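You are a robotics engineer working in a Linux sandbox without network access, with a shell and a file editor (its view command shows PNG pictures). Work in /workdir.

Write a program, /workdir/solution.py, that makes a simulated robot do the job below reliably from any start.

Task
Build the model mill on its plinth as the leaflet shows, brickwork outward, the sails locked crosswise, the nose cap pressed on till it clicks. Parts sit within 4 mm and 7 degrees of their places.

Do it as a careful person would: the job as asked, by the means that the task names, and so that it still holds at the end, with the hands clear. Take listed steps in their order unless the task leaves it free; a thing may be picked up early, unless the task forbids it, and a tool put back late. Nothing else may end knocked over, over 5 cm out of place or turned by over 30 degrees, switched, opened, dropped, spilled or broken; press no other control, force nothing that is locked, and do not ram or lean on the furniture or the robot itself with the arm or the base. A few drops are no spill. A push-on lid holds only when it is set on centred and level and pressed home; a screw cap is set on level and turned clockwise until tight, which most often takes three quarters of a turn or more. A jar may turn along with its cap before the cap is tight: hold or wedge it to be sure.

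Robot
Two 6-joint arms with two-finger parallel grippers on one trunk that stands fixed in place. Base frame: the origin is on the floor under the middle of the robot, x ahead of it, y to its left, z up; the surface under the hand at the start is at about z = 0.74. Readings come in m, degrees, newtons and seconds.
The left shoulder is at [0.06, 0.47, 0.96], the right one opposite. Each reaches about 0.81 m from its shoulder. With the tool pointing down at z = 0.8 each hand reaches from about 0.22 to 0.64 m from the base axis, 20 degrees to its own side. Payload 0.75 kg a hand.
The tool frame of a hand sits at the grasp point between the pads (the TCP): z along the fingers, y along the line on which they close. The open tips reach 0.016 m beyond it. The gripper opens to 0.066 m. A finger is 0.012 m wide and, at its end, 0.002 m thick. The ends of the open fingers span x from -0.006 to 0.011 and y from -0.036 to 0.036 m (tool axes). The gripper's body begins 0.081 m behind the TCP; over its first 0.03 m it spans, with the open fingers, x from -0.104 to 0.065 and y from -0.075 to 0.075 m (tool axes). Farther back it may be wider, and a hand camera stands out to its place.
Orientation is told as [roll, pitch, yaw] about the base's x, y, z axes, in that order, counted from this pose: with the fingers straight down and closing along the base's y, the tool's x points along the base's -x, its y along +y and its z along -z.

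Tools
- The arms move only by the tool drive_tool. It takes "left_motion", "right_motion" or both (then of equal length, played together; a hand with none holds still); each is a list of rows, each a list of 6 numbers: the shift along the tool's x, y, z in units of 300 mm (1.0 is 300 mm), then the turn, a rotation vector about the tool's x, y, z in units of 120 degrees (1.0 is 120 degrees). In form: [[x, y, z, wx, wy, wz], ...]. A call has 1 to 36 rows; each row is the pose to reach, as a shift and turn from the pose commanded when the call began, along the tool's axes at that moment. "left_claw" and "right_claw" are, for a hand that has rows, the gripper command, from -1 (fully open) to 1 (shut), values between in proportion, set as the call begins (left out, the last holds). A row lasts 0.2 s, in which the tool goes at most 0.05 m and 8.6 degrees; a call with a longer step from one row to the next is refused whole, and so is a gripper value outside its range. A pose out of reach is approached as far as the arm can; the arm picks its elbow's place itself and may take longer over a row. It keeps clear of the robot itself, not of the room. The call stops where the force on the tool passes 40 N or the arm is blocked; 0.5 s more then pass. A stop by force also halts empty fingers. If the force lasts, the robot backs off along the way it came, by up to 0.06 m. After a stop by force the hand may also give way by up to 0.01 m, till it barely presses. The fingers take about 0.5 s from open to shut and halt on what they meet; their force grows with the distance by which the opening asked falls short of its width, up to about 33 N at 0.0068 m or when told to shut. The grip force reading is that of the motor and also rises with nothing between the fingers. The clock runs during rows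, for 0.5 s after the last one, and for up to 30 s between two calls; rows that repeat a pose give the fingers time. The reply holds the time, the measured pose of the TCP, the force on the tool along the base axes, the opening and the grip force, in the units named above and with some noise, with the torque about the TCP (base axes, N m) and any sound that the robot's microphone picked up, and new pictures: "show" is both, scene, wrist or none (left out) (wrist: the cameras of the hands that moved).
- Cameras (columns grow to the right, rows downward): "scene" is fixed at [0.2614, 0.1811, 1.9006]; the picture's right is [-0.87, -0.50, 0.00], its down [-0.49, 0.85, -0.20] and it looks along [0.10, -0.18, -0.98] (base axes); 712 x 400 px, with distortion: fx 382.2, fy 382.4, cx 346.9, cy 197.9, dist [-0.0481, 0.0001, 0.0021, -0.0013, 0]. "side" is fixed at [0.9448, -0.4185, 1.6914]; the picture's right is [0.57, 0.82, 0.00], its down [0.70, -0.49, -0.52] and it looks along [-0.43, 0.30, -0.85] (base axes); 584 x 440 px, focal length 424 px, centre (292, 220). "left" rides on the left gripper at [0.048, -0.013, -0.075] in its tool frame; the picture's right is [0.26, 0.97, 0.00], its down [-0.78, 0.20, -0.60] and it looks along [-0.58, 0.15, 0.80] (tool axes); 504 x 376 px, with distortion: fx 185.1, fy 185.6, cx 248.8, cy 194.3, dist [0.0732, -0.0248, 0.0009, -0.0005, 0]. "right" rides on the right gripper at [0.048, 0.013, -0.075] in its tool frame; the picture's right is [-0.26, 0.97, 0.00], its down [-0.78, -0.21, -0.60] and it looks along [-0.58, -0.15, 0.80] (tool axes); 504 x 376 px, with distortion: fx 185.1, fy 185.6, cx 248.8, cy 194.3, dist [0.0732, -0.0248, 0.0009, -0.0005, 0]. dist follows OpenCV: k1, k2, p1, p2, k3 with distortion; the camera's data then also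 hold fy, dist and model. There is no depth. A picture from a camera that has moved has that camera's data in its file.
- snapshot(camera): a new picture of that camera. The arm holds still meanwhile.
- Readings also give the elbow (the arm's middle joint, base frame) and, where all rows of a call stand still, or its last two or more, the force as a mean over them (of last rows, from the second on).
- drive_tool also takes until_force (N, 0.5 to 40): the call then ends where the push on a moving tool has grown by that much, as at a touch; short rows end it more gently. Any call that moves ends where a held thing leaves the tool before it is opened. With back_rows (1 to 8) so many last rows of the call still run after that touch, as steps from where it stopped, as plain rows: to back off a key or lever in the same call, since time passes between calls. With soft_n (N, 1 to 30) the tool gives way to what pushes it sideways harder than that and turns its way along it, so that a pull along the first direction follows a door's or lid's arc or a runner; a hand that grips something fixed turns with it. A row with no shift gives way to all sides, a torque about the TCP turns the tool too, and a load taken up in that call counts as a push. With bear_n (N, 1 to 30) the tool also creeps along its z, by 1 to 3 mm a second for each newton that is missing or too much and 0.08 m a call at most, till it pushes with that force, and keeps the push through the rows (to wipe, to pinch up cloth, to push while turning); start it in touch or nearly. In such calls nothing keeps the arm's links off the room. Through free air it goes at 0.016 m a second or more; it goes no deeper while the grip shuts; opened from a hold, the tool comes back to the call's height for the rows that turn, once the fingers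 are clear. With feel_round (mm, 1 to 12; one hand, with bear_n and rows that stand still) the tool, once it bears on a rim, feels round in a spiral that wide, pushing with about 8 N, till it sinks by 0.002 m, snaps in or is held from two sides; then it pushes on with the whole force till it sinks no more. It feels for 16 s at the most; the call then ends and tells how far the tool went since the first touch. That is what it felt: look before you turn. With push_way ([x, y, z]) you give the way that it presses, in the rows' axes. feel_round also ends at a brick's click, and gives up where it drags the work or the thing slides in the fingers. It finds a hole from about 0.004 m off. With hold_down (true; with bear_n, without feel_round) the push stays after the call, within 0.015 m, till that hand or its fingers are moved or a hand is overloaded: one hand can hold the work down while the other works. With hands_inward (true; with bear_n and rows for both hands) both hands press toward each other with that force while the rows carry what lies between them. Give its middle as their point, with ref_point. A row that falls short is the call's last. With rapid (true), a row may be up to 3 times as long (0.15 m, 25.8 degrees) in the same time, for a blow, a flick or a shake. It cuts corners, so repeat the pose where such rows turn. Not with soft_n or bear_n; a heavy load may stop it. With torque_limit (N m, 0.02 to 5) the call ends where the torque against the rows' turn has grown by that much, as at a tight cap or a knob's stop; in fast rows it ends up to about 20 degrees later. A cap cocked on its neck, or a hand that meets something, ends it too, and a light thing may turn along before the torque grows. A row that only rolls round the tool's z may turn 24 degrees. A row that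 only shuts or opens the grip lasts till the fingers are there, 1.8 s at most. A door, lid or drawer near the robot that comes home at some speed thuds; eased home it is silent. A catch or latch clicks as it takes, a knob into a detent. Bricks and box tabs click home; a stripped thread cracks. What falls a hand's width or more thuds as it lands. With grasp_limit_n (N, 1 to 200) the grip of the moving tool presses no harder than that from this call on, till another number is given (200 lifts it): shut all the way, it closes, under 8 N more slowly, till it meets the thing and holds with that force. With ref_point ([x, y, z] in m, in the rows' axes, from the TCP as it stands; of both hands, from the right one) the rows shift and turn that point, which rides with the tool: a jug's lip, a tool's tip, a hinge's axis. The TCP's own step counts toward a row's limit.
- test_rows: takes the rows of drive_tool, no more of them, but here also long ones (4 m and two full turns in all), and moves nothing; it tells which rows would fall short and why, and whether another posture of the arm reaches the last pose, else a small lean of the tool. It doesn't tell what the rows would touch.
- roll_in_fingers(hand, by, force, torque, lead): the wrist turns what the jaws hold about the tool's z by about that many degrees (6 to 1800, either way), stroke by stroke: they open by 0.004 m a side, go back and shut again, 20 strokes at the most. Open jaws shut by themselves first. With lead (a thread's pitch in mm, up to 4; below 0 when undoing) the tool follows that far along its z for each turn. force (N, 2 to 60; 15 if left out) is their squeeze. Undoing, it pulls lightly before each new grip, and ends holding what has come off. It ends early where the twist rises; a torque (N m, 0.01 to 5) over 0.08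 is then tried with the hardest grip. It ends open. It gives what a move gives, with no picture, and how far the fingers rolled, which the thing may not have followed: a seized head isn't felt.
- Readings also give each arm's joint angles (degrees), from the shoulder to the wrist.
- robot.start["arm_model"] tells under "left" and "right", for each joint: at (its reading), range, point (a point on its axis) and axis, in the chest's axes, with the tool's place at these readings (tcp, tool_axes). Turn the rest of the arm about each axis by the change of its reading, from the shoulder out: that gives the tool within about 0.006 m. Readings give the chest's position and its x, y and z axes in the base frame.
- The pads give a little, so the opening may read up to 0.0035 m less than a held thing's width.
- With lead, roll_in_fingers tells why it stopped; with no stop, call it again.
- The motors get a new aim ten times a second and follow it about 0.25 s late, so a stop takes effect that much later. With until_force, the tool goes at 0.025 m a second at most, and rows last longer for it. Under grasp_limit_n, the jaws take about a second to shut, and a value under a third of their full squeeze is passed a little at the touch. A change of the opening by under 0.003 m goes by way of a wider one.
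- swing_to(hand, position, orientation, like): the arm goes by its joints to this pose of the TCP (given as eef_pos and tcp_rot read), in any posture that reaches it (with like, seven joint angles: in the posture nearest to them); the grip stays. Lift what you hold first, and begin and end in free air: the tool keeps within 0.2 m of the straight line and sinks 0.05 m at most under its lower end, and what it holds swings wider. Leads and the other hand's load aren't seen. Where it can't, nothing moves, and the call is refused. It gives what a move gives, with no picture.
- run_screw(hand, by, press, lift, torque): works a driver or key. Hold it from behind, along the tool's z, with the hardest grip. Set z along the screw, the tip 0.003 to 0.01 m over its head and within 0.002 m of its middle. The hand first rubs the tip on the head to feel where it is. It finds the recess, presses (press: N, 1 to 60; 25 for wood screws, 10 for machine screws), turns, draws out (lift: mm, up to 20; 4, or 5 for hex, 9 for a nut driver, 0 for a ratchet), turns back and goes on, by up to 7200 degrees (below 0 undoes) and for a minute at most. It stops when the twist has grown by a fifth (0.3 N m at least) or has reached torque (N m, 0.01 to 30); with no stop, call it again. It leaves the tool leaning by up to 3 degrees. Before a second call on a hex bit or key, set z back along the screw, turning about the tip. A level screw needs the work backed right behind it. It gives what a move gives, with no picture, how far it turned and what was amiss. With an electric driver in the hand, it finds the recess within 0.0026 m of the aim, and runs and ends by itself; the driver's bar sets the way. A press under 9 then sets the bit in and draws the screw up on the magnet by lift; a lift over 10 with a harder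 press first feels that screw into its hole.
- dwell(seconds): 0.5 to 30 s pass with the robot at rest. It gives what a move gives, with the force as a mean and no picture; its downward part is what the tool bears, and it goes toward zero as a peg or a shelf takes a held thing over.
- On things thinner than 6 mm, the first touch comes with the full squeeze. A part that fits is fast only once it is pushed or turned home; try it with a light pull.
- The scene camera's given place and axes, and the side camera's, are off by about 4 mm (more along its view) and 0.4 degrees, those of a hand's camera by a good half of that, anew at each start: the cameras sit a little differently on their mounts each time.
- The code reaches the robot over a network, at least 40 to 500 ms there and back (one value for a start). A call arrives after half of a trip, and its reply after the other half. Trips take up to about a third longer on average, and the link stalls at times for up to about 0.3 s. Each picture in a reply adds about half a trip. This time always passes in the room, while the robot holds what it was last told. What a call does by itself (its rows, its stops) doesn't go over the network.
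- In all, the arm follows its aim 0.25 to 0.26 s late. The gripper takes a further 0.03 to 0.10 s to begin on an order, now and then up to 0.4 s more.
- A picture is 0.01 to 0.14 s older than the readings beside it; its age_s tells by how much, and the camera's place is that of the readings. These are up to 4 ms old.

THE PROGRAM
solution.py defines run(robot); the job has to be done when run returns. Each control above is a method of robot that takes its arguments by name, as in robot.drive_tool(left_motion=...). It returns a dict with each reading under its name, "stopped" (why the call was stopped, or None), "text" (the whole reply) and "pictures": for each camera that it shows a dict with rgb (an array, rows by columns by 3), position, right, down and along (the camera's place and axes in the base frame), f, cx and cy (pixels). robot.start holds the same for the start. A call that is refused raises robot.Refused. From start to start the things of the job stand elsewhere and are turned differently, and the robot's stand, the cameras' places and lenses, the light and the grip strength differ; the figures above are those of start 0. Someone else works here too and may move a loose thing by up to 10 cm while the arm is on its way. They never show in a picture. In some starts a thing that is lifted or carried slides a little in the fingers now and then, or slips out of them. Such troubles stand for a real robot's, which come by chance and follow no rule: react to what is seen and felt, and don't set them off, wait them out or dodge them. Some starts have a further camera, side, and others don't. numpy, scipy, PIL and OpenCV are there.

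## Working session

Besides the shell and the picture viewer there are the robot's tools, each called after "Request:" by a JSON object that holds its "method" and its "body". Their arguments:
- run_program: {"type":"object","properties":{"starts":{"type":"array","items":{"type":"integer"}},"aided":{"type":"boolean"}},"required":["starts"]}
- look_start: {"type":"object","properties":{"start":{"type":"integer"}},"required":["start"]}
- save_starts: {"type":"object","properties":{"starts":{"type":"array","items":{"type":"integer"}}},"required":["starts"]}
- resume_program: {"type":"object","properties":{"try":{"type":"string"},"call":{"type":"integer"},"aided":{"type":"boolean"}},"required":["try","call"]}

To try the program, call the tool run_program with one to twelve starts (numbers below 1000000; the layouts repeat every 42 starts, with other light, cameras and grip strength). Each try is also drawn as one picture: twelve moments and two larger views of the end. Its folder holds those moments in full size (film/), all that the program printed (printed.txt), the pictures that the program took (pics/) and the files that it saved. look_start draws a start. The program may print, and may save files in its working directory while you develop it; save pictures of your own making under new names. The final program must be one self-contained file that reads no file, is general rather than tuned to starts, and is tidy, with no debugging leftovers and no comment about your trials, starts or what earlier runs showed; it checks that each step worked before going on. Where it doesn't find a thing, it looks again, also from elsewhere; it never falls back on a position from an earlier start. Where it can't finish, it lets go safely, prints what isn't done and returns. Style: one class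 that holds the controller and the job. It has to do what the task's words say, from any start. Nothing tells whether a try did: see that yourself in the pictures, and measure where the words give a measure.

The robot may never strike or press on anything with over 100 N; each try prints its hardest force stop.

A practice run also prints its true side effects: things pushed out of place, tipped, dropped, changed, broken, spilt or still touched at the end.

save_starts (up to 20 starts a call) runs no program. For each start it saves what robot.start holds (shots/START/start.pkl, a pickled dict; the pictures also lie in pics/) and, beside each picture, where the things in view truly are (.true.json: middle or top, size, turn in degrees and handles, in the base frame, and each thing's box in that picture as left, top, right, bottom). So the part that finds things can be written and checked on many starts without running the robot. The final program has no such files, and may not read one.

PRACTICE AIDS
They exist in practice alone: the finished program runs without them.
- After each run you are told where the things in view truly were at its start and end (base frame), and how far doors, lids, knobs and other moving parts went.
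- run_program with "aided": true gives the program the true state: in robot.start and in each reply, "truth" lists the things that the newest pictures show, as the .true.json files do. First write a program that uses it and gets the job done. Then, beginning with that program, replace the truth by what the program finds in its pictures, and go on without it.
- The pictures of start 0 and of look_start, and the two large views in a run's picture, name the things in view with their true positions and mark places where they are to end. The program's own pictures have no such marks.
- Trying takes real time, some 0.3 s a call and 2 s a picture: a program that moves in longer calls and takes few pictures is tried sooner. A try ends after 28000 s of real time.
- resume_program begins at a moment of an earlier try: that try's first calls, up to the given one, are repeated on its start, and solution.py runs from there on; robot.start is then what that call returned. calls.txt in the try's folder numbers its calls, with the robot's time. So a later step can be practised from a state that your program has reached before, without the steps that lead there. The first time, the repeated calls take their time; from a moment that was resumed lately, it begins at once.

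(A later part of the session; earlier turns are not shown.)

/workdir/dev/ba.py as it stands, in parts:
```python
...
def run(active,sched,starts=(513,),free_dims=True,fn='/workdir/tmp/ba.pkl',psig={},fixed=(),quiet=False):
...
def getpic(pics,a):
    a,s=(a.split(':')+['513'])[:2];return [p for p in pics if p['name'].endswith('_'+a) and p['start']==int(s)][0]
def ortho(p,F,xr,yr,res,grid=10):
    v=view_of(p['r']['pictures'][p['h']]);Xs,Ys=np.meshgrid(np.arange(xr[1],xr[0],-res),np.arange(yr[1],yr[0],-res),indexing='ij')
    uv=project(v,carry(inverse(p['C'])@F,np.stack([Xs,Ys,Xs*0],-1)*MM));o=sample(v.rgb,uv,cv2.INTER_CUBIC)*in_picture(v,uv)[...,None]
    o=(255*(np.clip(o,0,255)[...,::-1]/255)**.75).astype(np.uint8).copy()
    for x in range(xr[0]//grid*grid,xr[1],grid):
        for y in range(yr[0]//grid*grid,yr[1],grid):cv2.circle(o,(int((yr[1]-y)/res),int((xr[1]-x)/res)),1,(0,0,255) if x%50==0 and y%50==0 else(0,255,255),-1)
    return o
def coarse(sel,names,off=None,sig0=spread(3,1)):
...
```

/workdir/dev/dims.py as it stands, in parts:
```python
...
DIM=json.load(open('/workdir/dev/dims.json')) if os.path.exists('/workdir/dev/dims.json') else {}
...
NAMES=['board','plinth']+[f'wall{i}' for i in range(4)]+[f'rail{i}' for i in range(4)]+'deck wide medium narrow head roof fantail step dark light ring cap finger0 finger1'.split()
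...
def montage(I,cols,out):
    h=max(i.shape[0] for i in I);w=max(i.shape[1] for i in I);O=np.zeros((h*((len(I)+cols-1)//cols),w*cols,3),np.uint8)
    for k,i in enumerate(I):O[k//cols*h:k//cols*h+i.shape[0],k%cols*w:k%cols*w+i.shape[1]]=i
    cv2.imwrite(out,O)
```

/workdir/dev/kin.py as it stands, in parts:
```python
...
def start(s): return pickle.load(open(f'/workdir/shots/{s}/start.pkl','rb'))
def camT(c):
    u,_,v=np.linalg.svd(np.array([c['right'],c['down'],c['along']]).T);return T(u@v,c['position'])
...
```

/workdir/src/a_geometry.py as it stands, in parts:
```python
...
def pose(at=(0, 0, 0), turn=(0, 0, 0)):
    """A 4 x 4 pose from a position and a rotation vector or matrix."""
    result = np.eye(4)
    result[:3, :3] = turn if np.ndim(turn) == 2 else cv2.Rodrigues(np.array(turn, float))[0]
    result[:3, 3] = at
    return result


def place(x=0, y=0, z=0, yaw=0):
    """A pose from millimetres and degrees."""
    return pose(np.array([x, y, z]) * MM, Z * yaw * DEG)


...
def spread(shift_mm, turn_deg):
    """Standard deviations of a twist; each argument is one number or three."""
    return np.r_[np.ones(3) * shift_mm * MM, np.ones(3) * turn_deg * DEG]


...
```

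View /workdir/tmp/b.png

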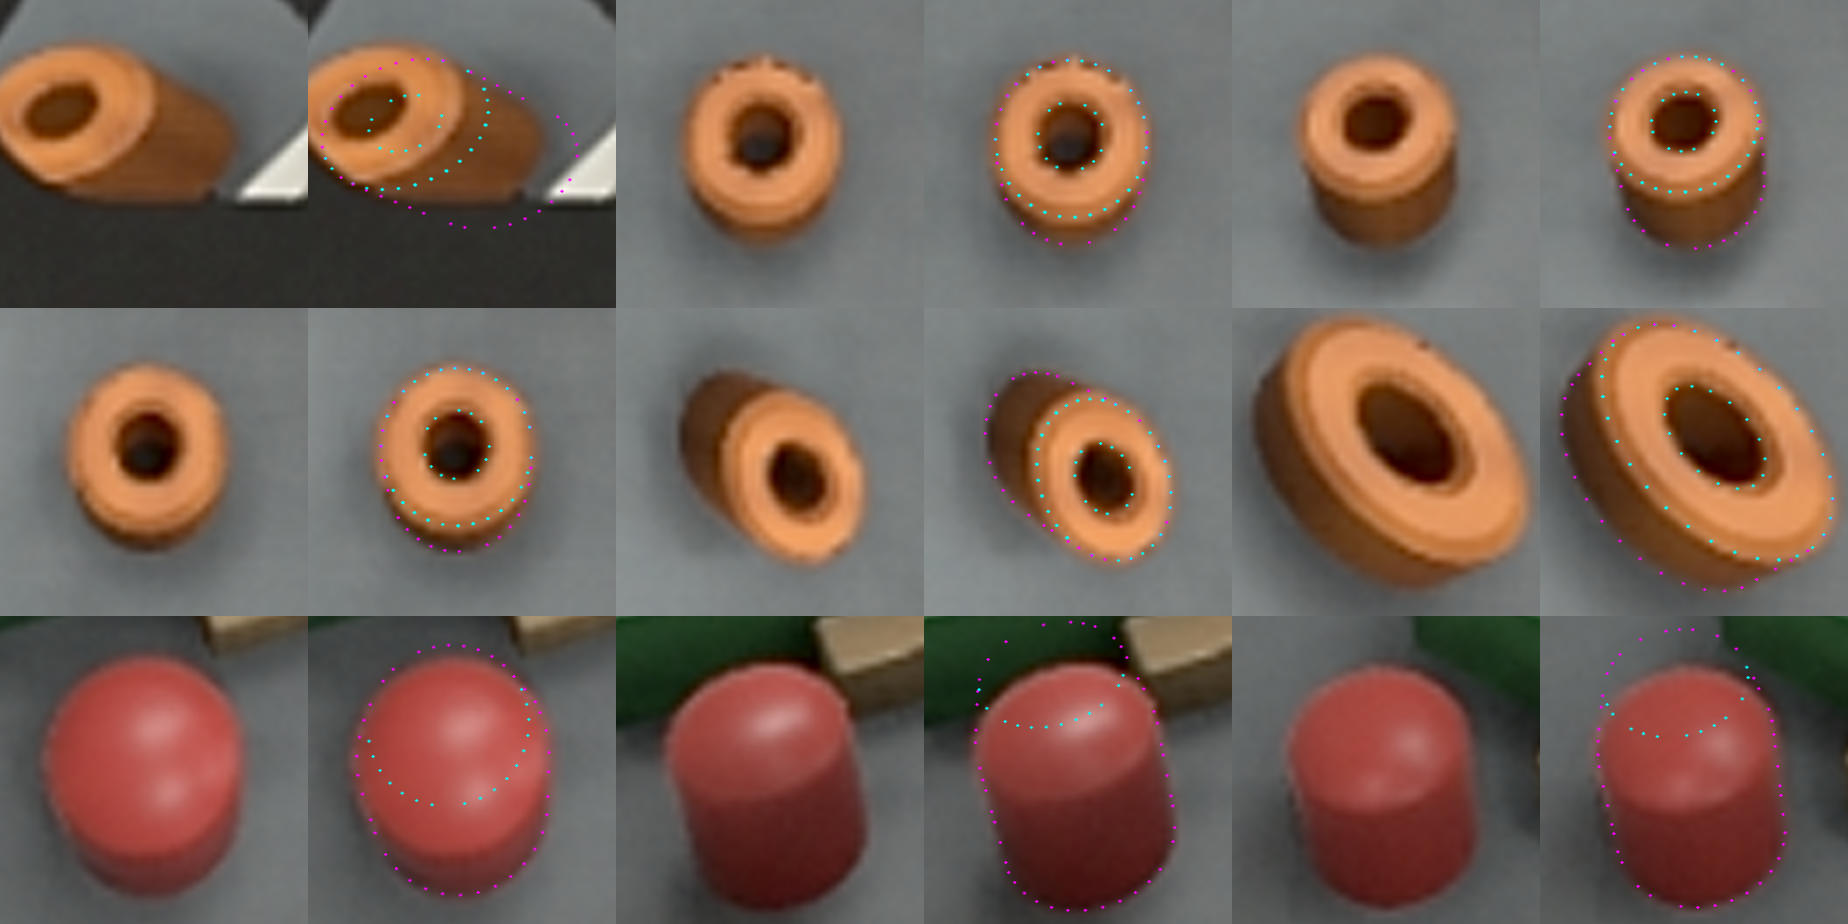

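View /workdir/tmp/a.png

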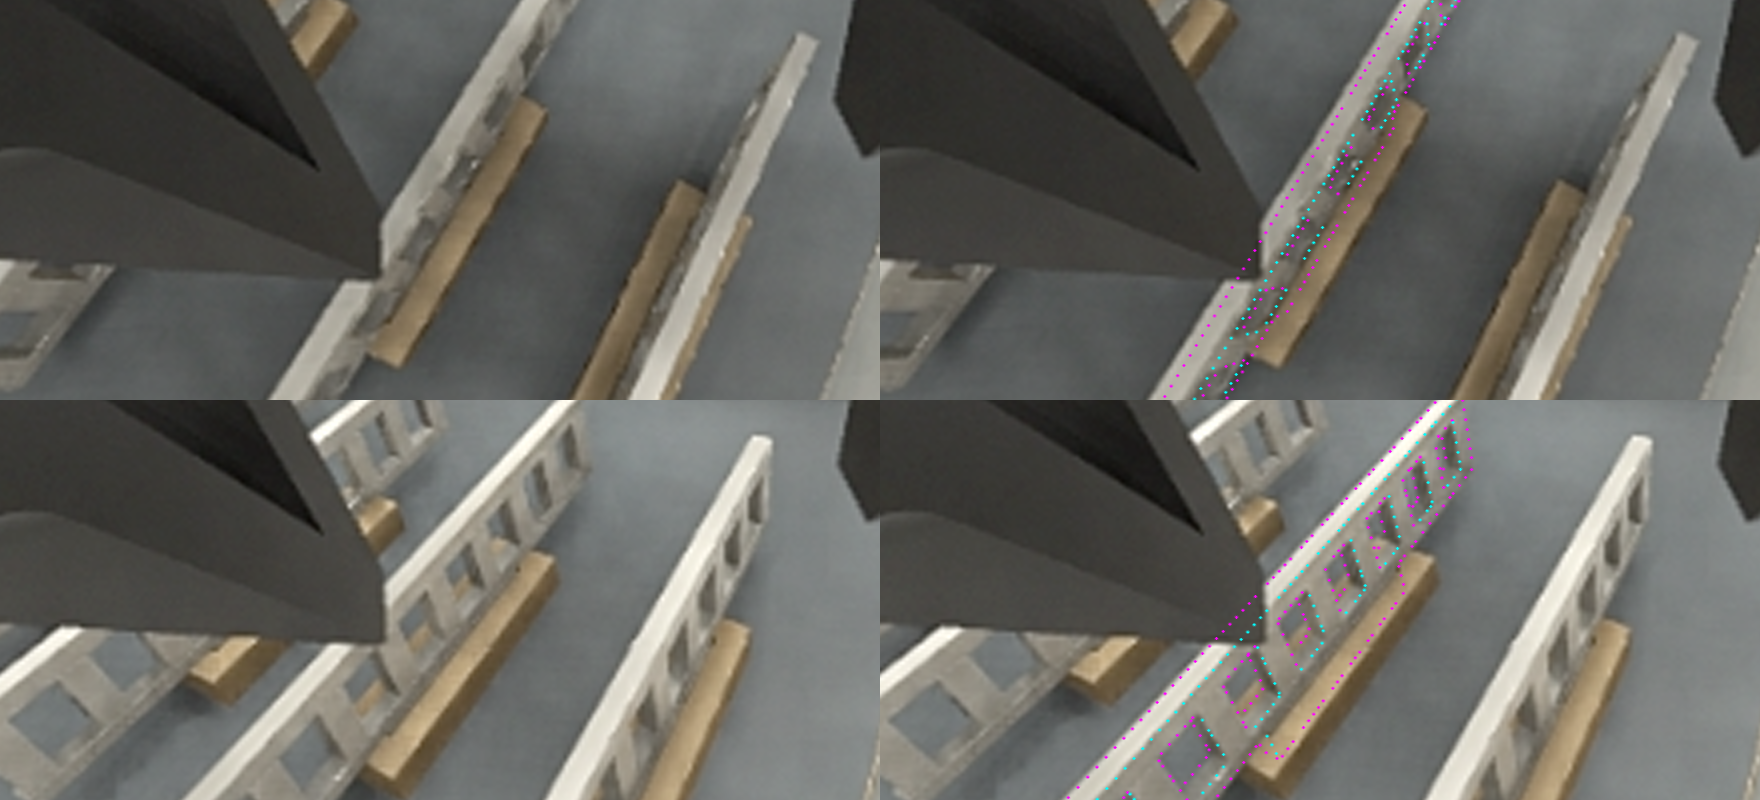

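```bash
cd /workdir/dev; export OMP_NUM_THREADS=1; cat > ../tmp/t.py <<'E'
import sys;sys.path.insert(0,'/workdir/dev')
from ba import *
import kin
DIM.update({'cap.d':18,'cap.h1':15,'cap.h2':17.5,'cap.h':19,'cap.d2':13.5,'ring.d':16,'ring.c':1,'ring.h':12,'rail.b':6,'rail.u':17.5,'rail.pw':5})
N=[n for n in NAMES if n not in('finger0','finger1')]
coarse(lambda p:p['name'] in('rail_r72','sailA_r75','sailB_r80'),N,sig0=spread(2,.5))
N=['board','plinth','rail0','rail1','rail2','rail3','ring','cap','medium','head','light','dark']
run(N,[(4,1.5),(4,1),(3,.8),(3,.8),(3,.6),(3,.6)],psig={'plinth':spread(1,.1),'light':spread(1,1),'dark':spread(1,1),'ring':spread([1,1,.1],.1),'cap':spread([1,1,.1],.1)},fixed=['head.sd','head.sz','head.se','sail.cz0','sail.cz1','dark.mz','light.mz','rail.h'])
pics,P,MT=pickle.load(open('/workdir/tmp/ba.pkl','rb'))
I=[np.rot90(ortho(getpic(pics,a),P[k]@pose((0,-.002,0),X*np.pi/2),(-60,60),(-10,30),.14),-1) for a,k in(('r72','rail0'),('r69','rail1'),('r70','rail3'),('r71','rail3'))]
montage(I,2,'../tmp/a.png')
I=[]
for s in(513,1,3,4):
    r=kin.start(s);c=r['pictures']['scene'];p=dict(r=r,h='scene',C=kin.camT(c));I.append(ortho(p,place(z=740),(580,930),(-260,400),.8,grid=50))
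montage(I,2,'../tmp/b.png')
E
python ../tmp/t.py | grep -v '^board:.x\|^st:\|^medium\|^head'
```

```text
board:0.83/0.23 plinth:0.84/0.22 rail0:0.80/0.31 rail1:0.80/0.30 rail2:0.81/0.30 rail3:0.81/0.31 ring:0.82/0.38 cap:0.85/0.24 medium:0.81/0.29 head:0.82/0.24 light:0.82/0.31 dark:0.82/0.32

plinth: w=149.8 h=15.7 p0=36.3 p1=43.0 ph=47.1 s0=35.8 s1=42.2 sl=40.7 k0=-64.3 k1=-52.6 kw=20.7 b0=-74.7 b1=-64.4 bw=30.1 
rail: t=3.9 pw=5.1 b=3.0 u=18.6 tl=41.7 
sail: w=7.9 t=5.0 g=8.4 L=88.0 e=2.5 et=1.9 k=22.4? c0=27.5 c1=86.6 cw=27.0 
dark: hub=16.6 
sail: hd=15.6 
dark: nz=-0.1 
sail: hole=6.8 
light: hub=16.7 nz=0.1 
ring: d=15.3 h=10.3 c=-0.0 hole=6.7 
cap: d=17.4 h=18.8? h1=15.0 d2=13.2? h2=16.8? d3=6.3? 
plinth [435.   -5.  767.2] [-0.1 -0.2 -0. ]
ring [ 317.  -210.   751.6] [ 0.1 -0.1  0. ]
cap [338.   53.9 751.1] [ 0.2 -0.  -0. ]
light [ 455.2 -310.2  767.4] [  0.6   0.1 -90. ]
dark [ 615.9 -309.2  758.2] [ 0.2 -0.1 27.8]
```

View /workdir/tmp/a.png

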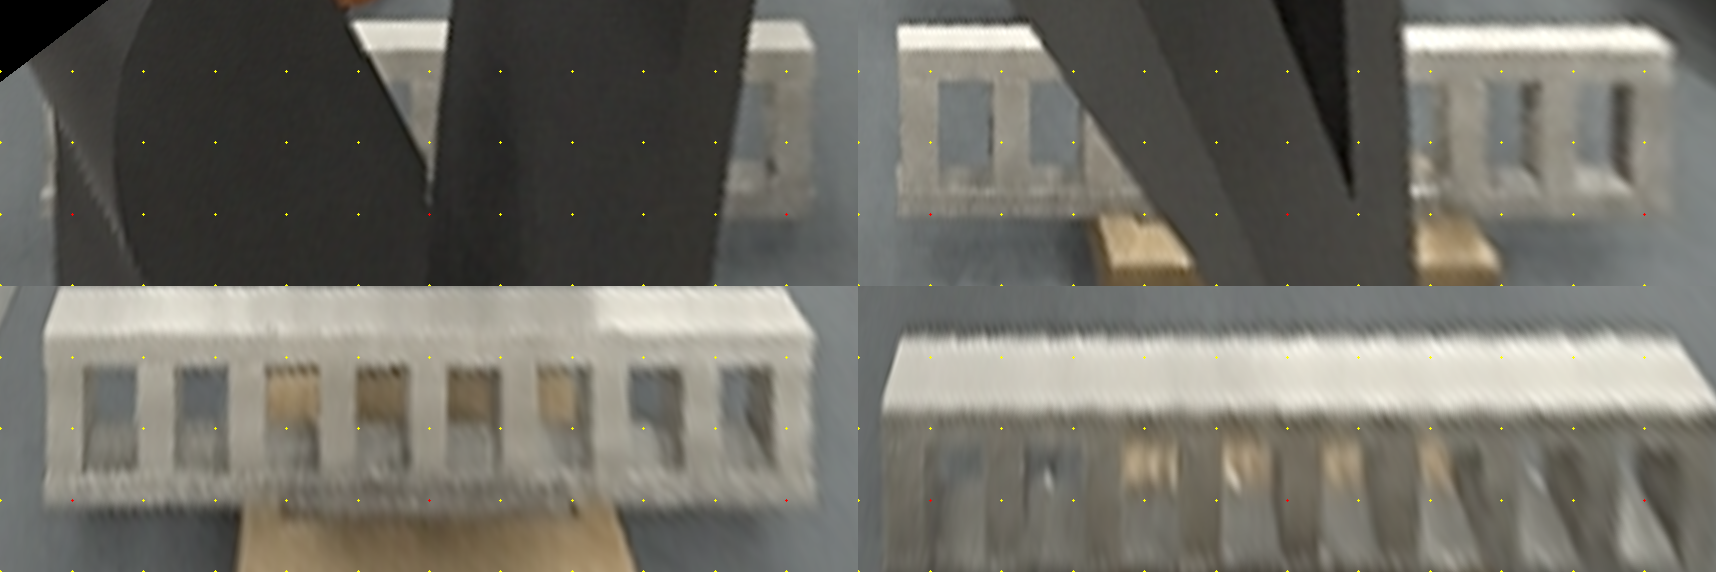

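View /workdir/tmp/b.png

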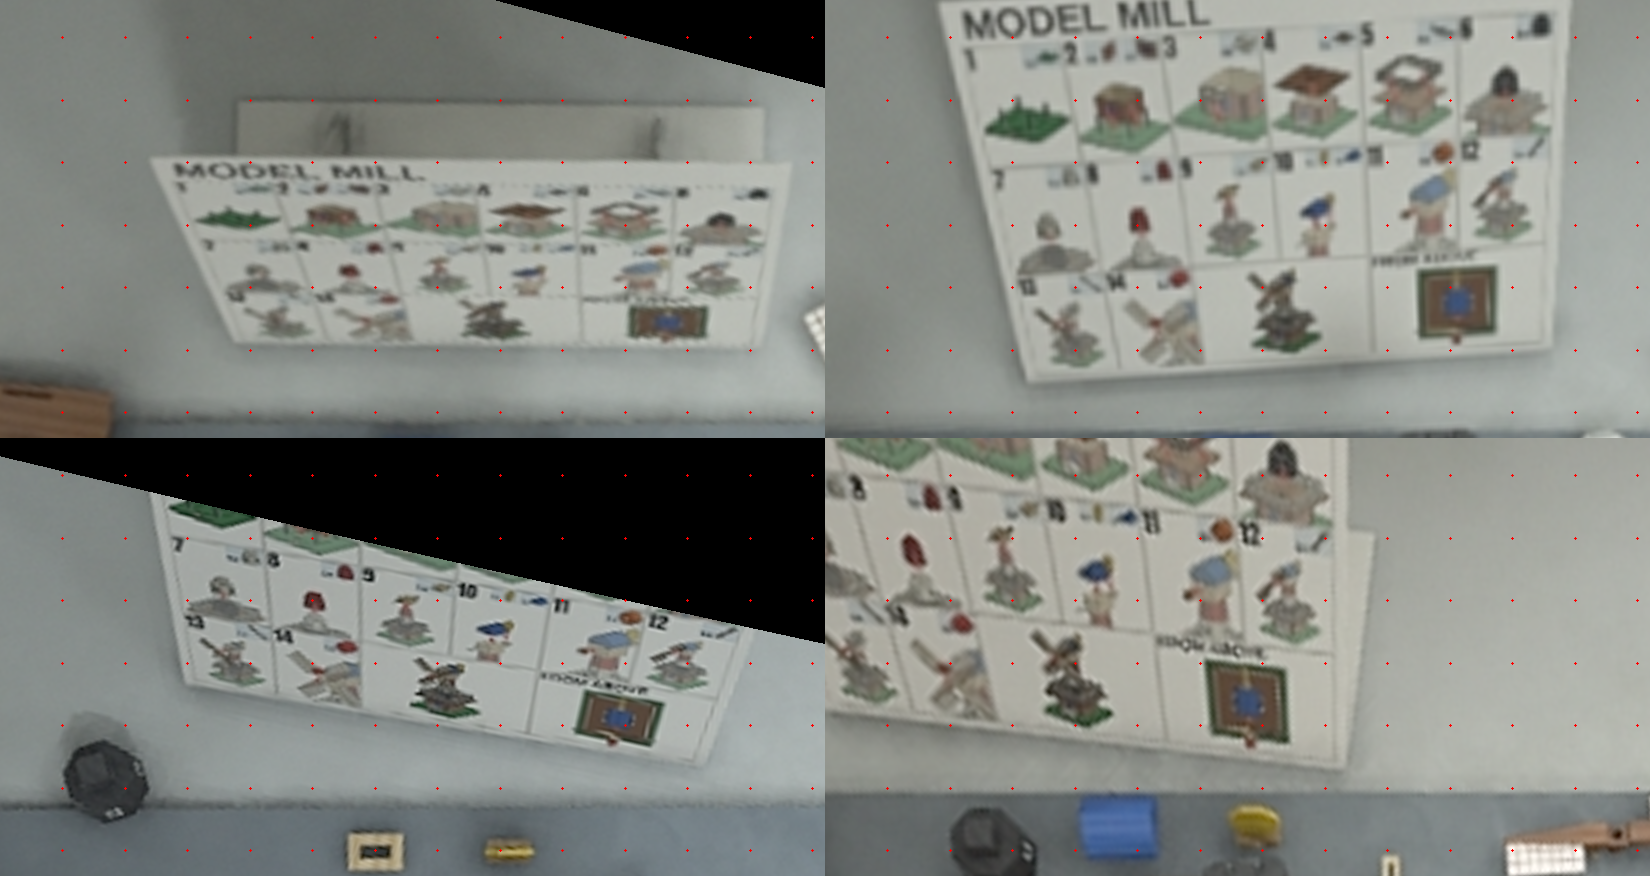

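```bash
cd /workdir && ls && ls src dev tmp | head -120 && cat src/a_geometry.py
```

```text
dev
pics
runs
shots
solution.py
src
start0
tmp
dev:
__pycache__
arm.py
ba.py
ba0.py
c.py
dims.json
dims.py
dump.py
expl.py
fing.py
kin.py
m.py
show.py
z.py

src:
a_geometry.py
c_pictures.py

tmp:
a.png
an.py
an2.py
an3.py
an4.py
b.png
ba.pkl
e.py
e2.py
f.py
h.py
l.py
l0.png
l1.png
lst.py
mt.pkl
o0.png
o1.png
o2.png
o3.png
o4.png
o5.png
ortho.py
poses.pkl
sharp.py
t.py
u
v
w
"""Builds the model mill with two arms, guided by matching models of the parts to the pictures."""
import itertools
from types import SimpleNamespace as Record

import cv2
import numpy as np
from scipy.spatial import ConvexHull, cKDTree
from scipy.spatial.transform import Rotation

MM = 0.001
DEG = np.pi / 180
X, Y, Z = np.eye(3)


# ---------------------------------------------------------------- poses

def rotation(vector):
    return Rotation.from_rotvec(vector).as_matrix()


def pose(at=(0, 0, 0), turn=(0, 0, 0)):
    """A 4 x 4 pose from a position and a rotation vector or matrix."""
    result = np.eye(4)
    result[:3, :3] = turn if np.ndim(turn) == 2 else cv2.Rodrigues(np.array(turn, float))[0]
    result[:3, 3] = at
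    return result


def place(x=0, y=0, z=0, yaw=0):
    """A pose from millimetres and degrees."""
    return pose(np.array([x, y, z]) * MM, Z * yaw * DEG)


def inverse(frame):
    return pose(-frame[:3, 3] @ frame[:3, :3], frame[:3, :3].T)


def carry(frame, points):
    return points @ frame[:3, :3].T + frame[:3, 3]


def shifted(frame, by):
    return pose(frame[:3, 3] + by, frame[:3, :3])


def nudged(frame, twist):
    """The frame after a small shift and turn in its own axes."""
    return frame @ pose(twist[:3], twist[3:])


def twist_between(start, end):
    step = inverse(start) @ end
    return np.r_[step[:3, 3], Rotation.from_matrix(step[:3, :3]).as_rotvec()]


def apart(first, second):
    """Distance and angle between two poses."""
    twist = twist_between(first, second)
    return np.linalg.norm(twist[:3]), np.linalg.norm(twist[3:])


def adjoint(frame):
    """Maps a twist in the frame's axes to one in its parent's."""
    x, y, z = frame[:3, 3]
    result = np.zeros((6, 6))
    result[:3, :3] = result[3:, 3:] = frame[:3, :3]
    result[:3, 3:] = np.array([[0, -z, y], [z, 0, -x], [-y, x, 0]]) @ frame[:3, :3]
    return result


def unit(vectors):
    return vectors / np.maximum(np.linalg.norm(vectors, axis=-1, keepdims=True), 1e-12)


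def spread(shift_mm, turn_deg):
    """Standard deviations of a twist; each argument is one number or three."""
    return np.r_[np.ones(3) * shift_mm * MM, np.ones(3) * turn_deg * DEG]


# ---------------------------------------------------------------- shapes (given in millimetres)

SHARP, ROUND, DRAWN = range(3)


def span(extent):
    return extent if np.ndim(extent) else (-extent / 2, extent / 2)


def box(x, y, z):
    """Corners of a box; each extent is a (low, high) pair or a centred length."""
    return np.array(list(itertools.product(span(x), span(y), span(z))), float)


def prism(outline, axis, extent):
    return np.vstack([np.insert(np.array(outline, float), axis, end, axis=1) for end in span(extent)])


def circle(across, z, sides=16):
    angles = (np.arange(sides) + 0.5) * 2 * np.pi / sides
    radius = across / 2 / np.cos(np.pi / sides)
    return np.c_[radius * np.cos(angles), radius * np.sin(angles), np.full(sides, z)]


def turned(*levels, sides=16):
    """Corners of a convex body of revolution from (width, height) levels."""
    return np.vstack([circle(across, z, sides) for across, z in levels])


def rectangle(first, second, axis, level):
    (a, b), (c, d) = span(first), span(second)
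    return np.insert(np.array([[a, c], [b, c], [b, d], [a, d]], float), axis, level, axis=1)


def moved(points, x=0, y=0, yaw=0):
    return points @ rotation(Z * yaw * DEG).T + [x, y, 0]


def mirrored(half):
    return list(half) + [(-a, b) for a, b in half if a]


def hull_of(corners):
    """Face planes of a convex solid, and its edges as (corner, corner, normal, normal)."""
    hull = ConvexHull(corners)
    planes = hull.equations[np.unique(hull.equations.round(5) + 0.0, axis=0, return_index=True)[1]]
    edges = []
    for face, neighbours in enumerate(hull.neighbors):
        for other in neighbours[neighbours > face]:
            first, second = hull.equations[[face, other], :3]
            if first @ second < 0.9995:
                edges.append((*np.intersect1d(hull.simplices[face], hull.simplices[other]), first, second))
    return planes, edges, hull.simplices


def depth_outside(planes, points):
    """For each point, about how far it is outside the nearest solid (negative inside)."""
    heights = points @ planes[..., :3].reshape(-1, 3).T + planes[..., 3].ravel()
    return heights.reshape(len(points), *planes.shape[:2]).max(2).min(1)


def skin_of(triangles, pitch):
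    """Points that cover the triangles at about the given pitch."""
    points = []
    for a, b, c in triangles:
        count = int(max(np.linalg.norm(side) for side in (a - b, b - c, c - a)) / pitch * 1.5) + 1
        u, v = np.nonzero(np.add.outer(np.arange(count + 1), np.arange(count + 1)) <= count)
        points.append(a + np.outer(u / count, b - a) + np.outer(v / count, c - a))
    points = np.vstack(points)
    return points[np.unique(np.round(points / pitch), axis=0, return_index=True)[1]]


def shape(solids, marks=(), pitch=2.0):
    """A model from convex solids and from outlines (corners, outward normal) drawn on them."""
    corners, planes, lines, triangles = [], [], [], []
    for solid in solids:
        faces, edges, facets = hull_of(solid * MM)
        lines += [(a + len(corners), b + len(corners), n, m, ROUND if n @ m > 0.85 else SHARP) for a, b, n, m in edges]
        planes.append(faces)
        triangles += list(solid[facets] * MM)
        corners += list(solid * MM)
    solid_corners = np.array(corners)
    for outline, normal in marks:
        ring = np.arange(len(outline)) + len(corners)
        lines += [(a, b, normal, normal, DRAWN) for a, b in zip(ring, np.roll(ring, 1))]
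        corners += list(outline * MM)
    corners = np.array(corners)
    planes = np.array([np.resize(faces, (max(map(len, planes)), 4)) for faces in planes])
    start, end, first, second, kind = map(np.array, zip(*lines))
    length = np.linalg.norm(corners[end] - corners[start], axis=1)
    counts = np.maximum(np.round(length / (pitch * MM)), 1).astype(int)
    line = np.repeat(np.arange(len(lines)), counts)
    share = np.concatenate([(np.arange(count) + 0.5) / count for count in counts])[:, None]
    start, end, first, second, kind = start[line], end[line], first[line], second[line], kind[line]
    points = corners[start] * (1 - share) + corners[end] * share
    exposed = np.ones(len(points), bool)
    for normal, other in ((first, second), (second, first)):
        inward = unit(normal * np.sum(normal * other, 1, keepdims=True) - other)
        exposed &= depth_outside(planes, points + (0.2 * normal + 0.1 * inward) * MM) > 0
    keep = exposed | (kind == DRAWN)
    low, high = solid_corners.min(0), solid_corners.max(0)
    centre = (low + high) / 2
    return Record(planes=planes, corners=solid_corners, triangles=triangles, centre=centre,
                  radius=np.linalg.norm(solid_corners - centre, axis=1).max(), low=low, high=high,
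                  allcorners=corners, source=(start[keep], end[keep], share[keep]),  # DEV
                  points=points[keep], along=unit(corners[end] - corners[start])[keep],
                  step=(length / counts)[line][keep], first=first[keep], second=second[keep], kind=kind[keep])


def hides(model, frame, eye, points):
    """Which of the points the model, at that pose, hides from the eye."""
    back = inverse(frame)
    eye, points = carry(back, eye), carry(back, points)
    rays = points - eye
    with np.errstate(divide="ignore", invalid="ignore"):
        a, b = (model.low - eye) / rays, (model.high - eye) / rays
        near = np.nonzero(np.maximum(np.minimum(a, b).max(1), 0) < np.minimum(np.maximum(a, b).min(1), 1))[0]
        normals = model.planes[..., :3].reshape(-1, 3)
        heights = (normals @ eye + model.planes[..., 3].ravel() + 0.12 * MM).astype(np.float32)
        rates = (rays[near] @ normals.T).astype(np.float32)
        times = (-heights / rates).reshape(len(near), *model.planes.shape[:2])
    entering = rates.reshape(times.shape) < 0
    hidden = np.zeros(len(points), bool)
    hidden[near] = (np.where(entering, times, 0).max(2) < np.where(entering, 1, times).min(2)).any(1)
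    return hidden
```

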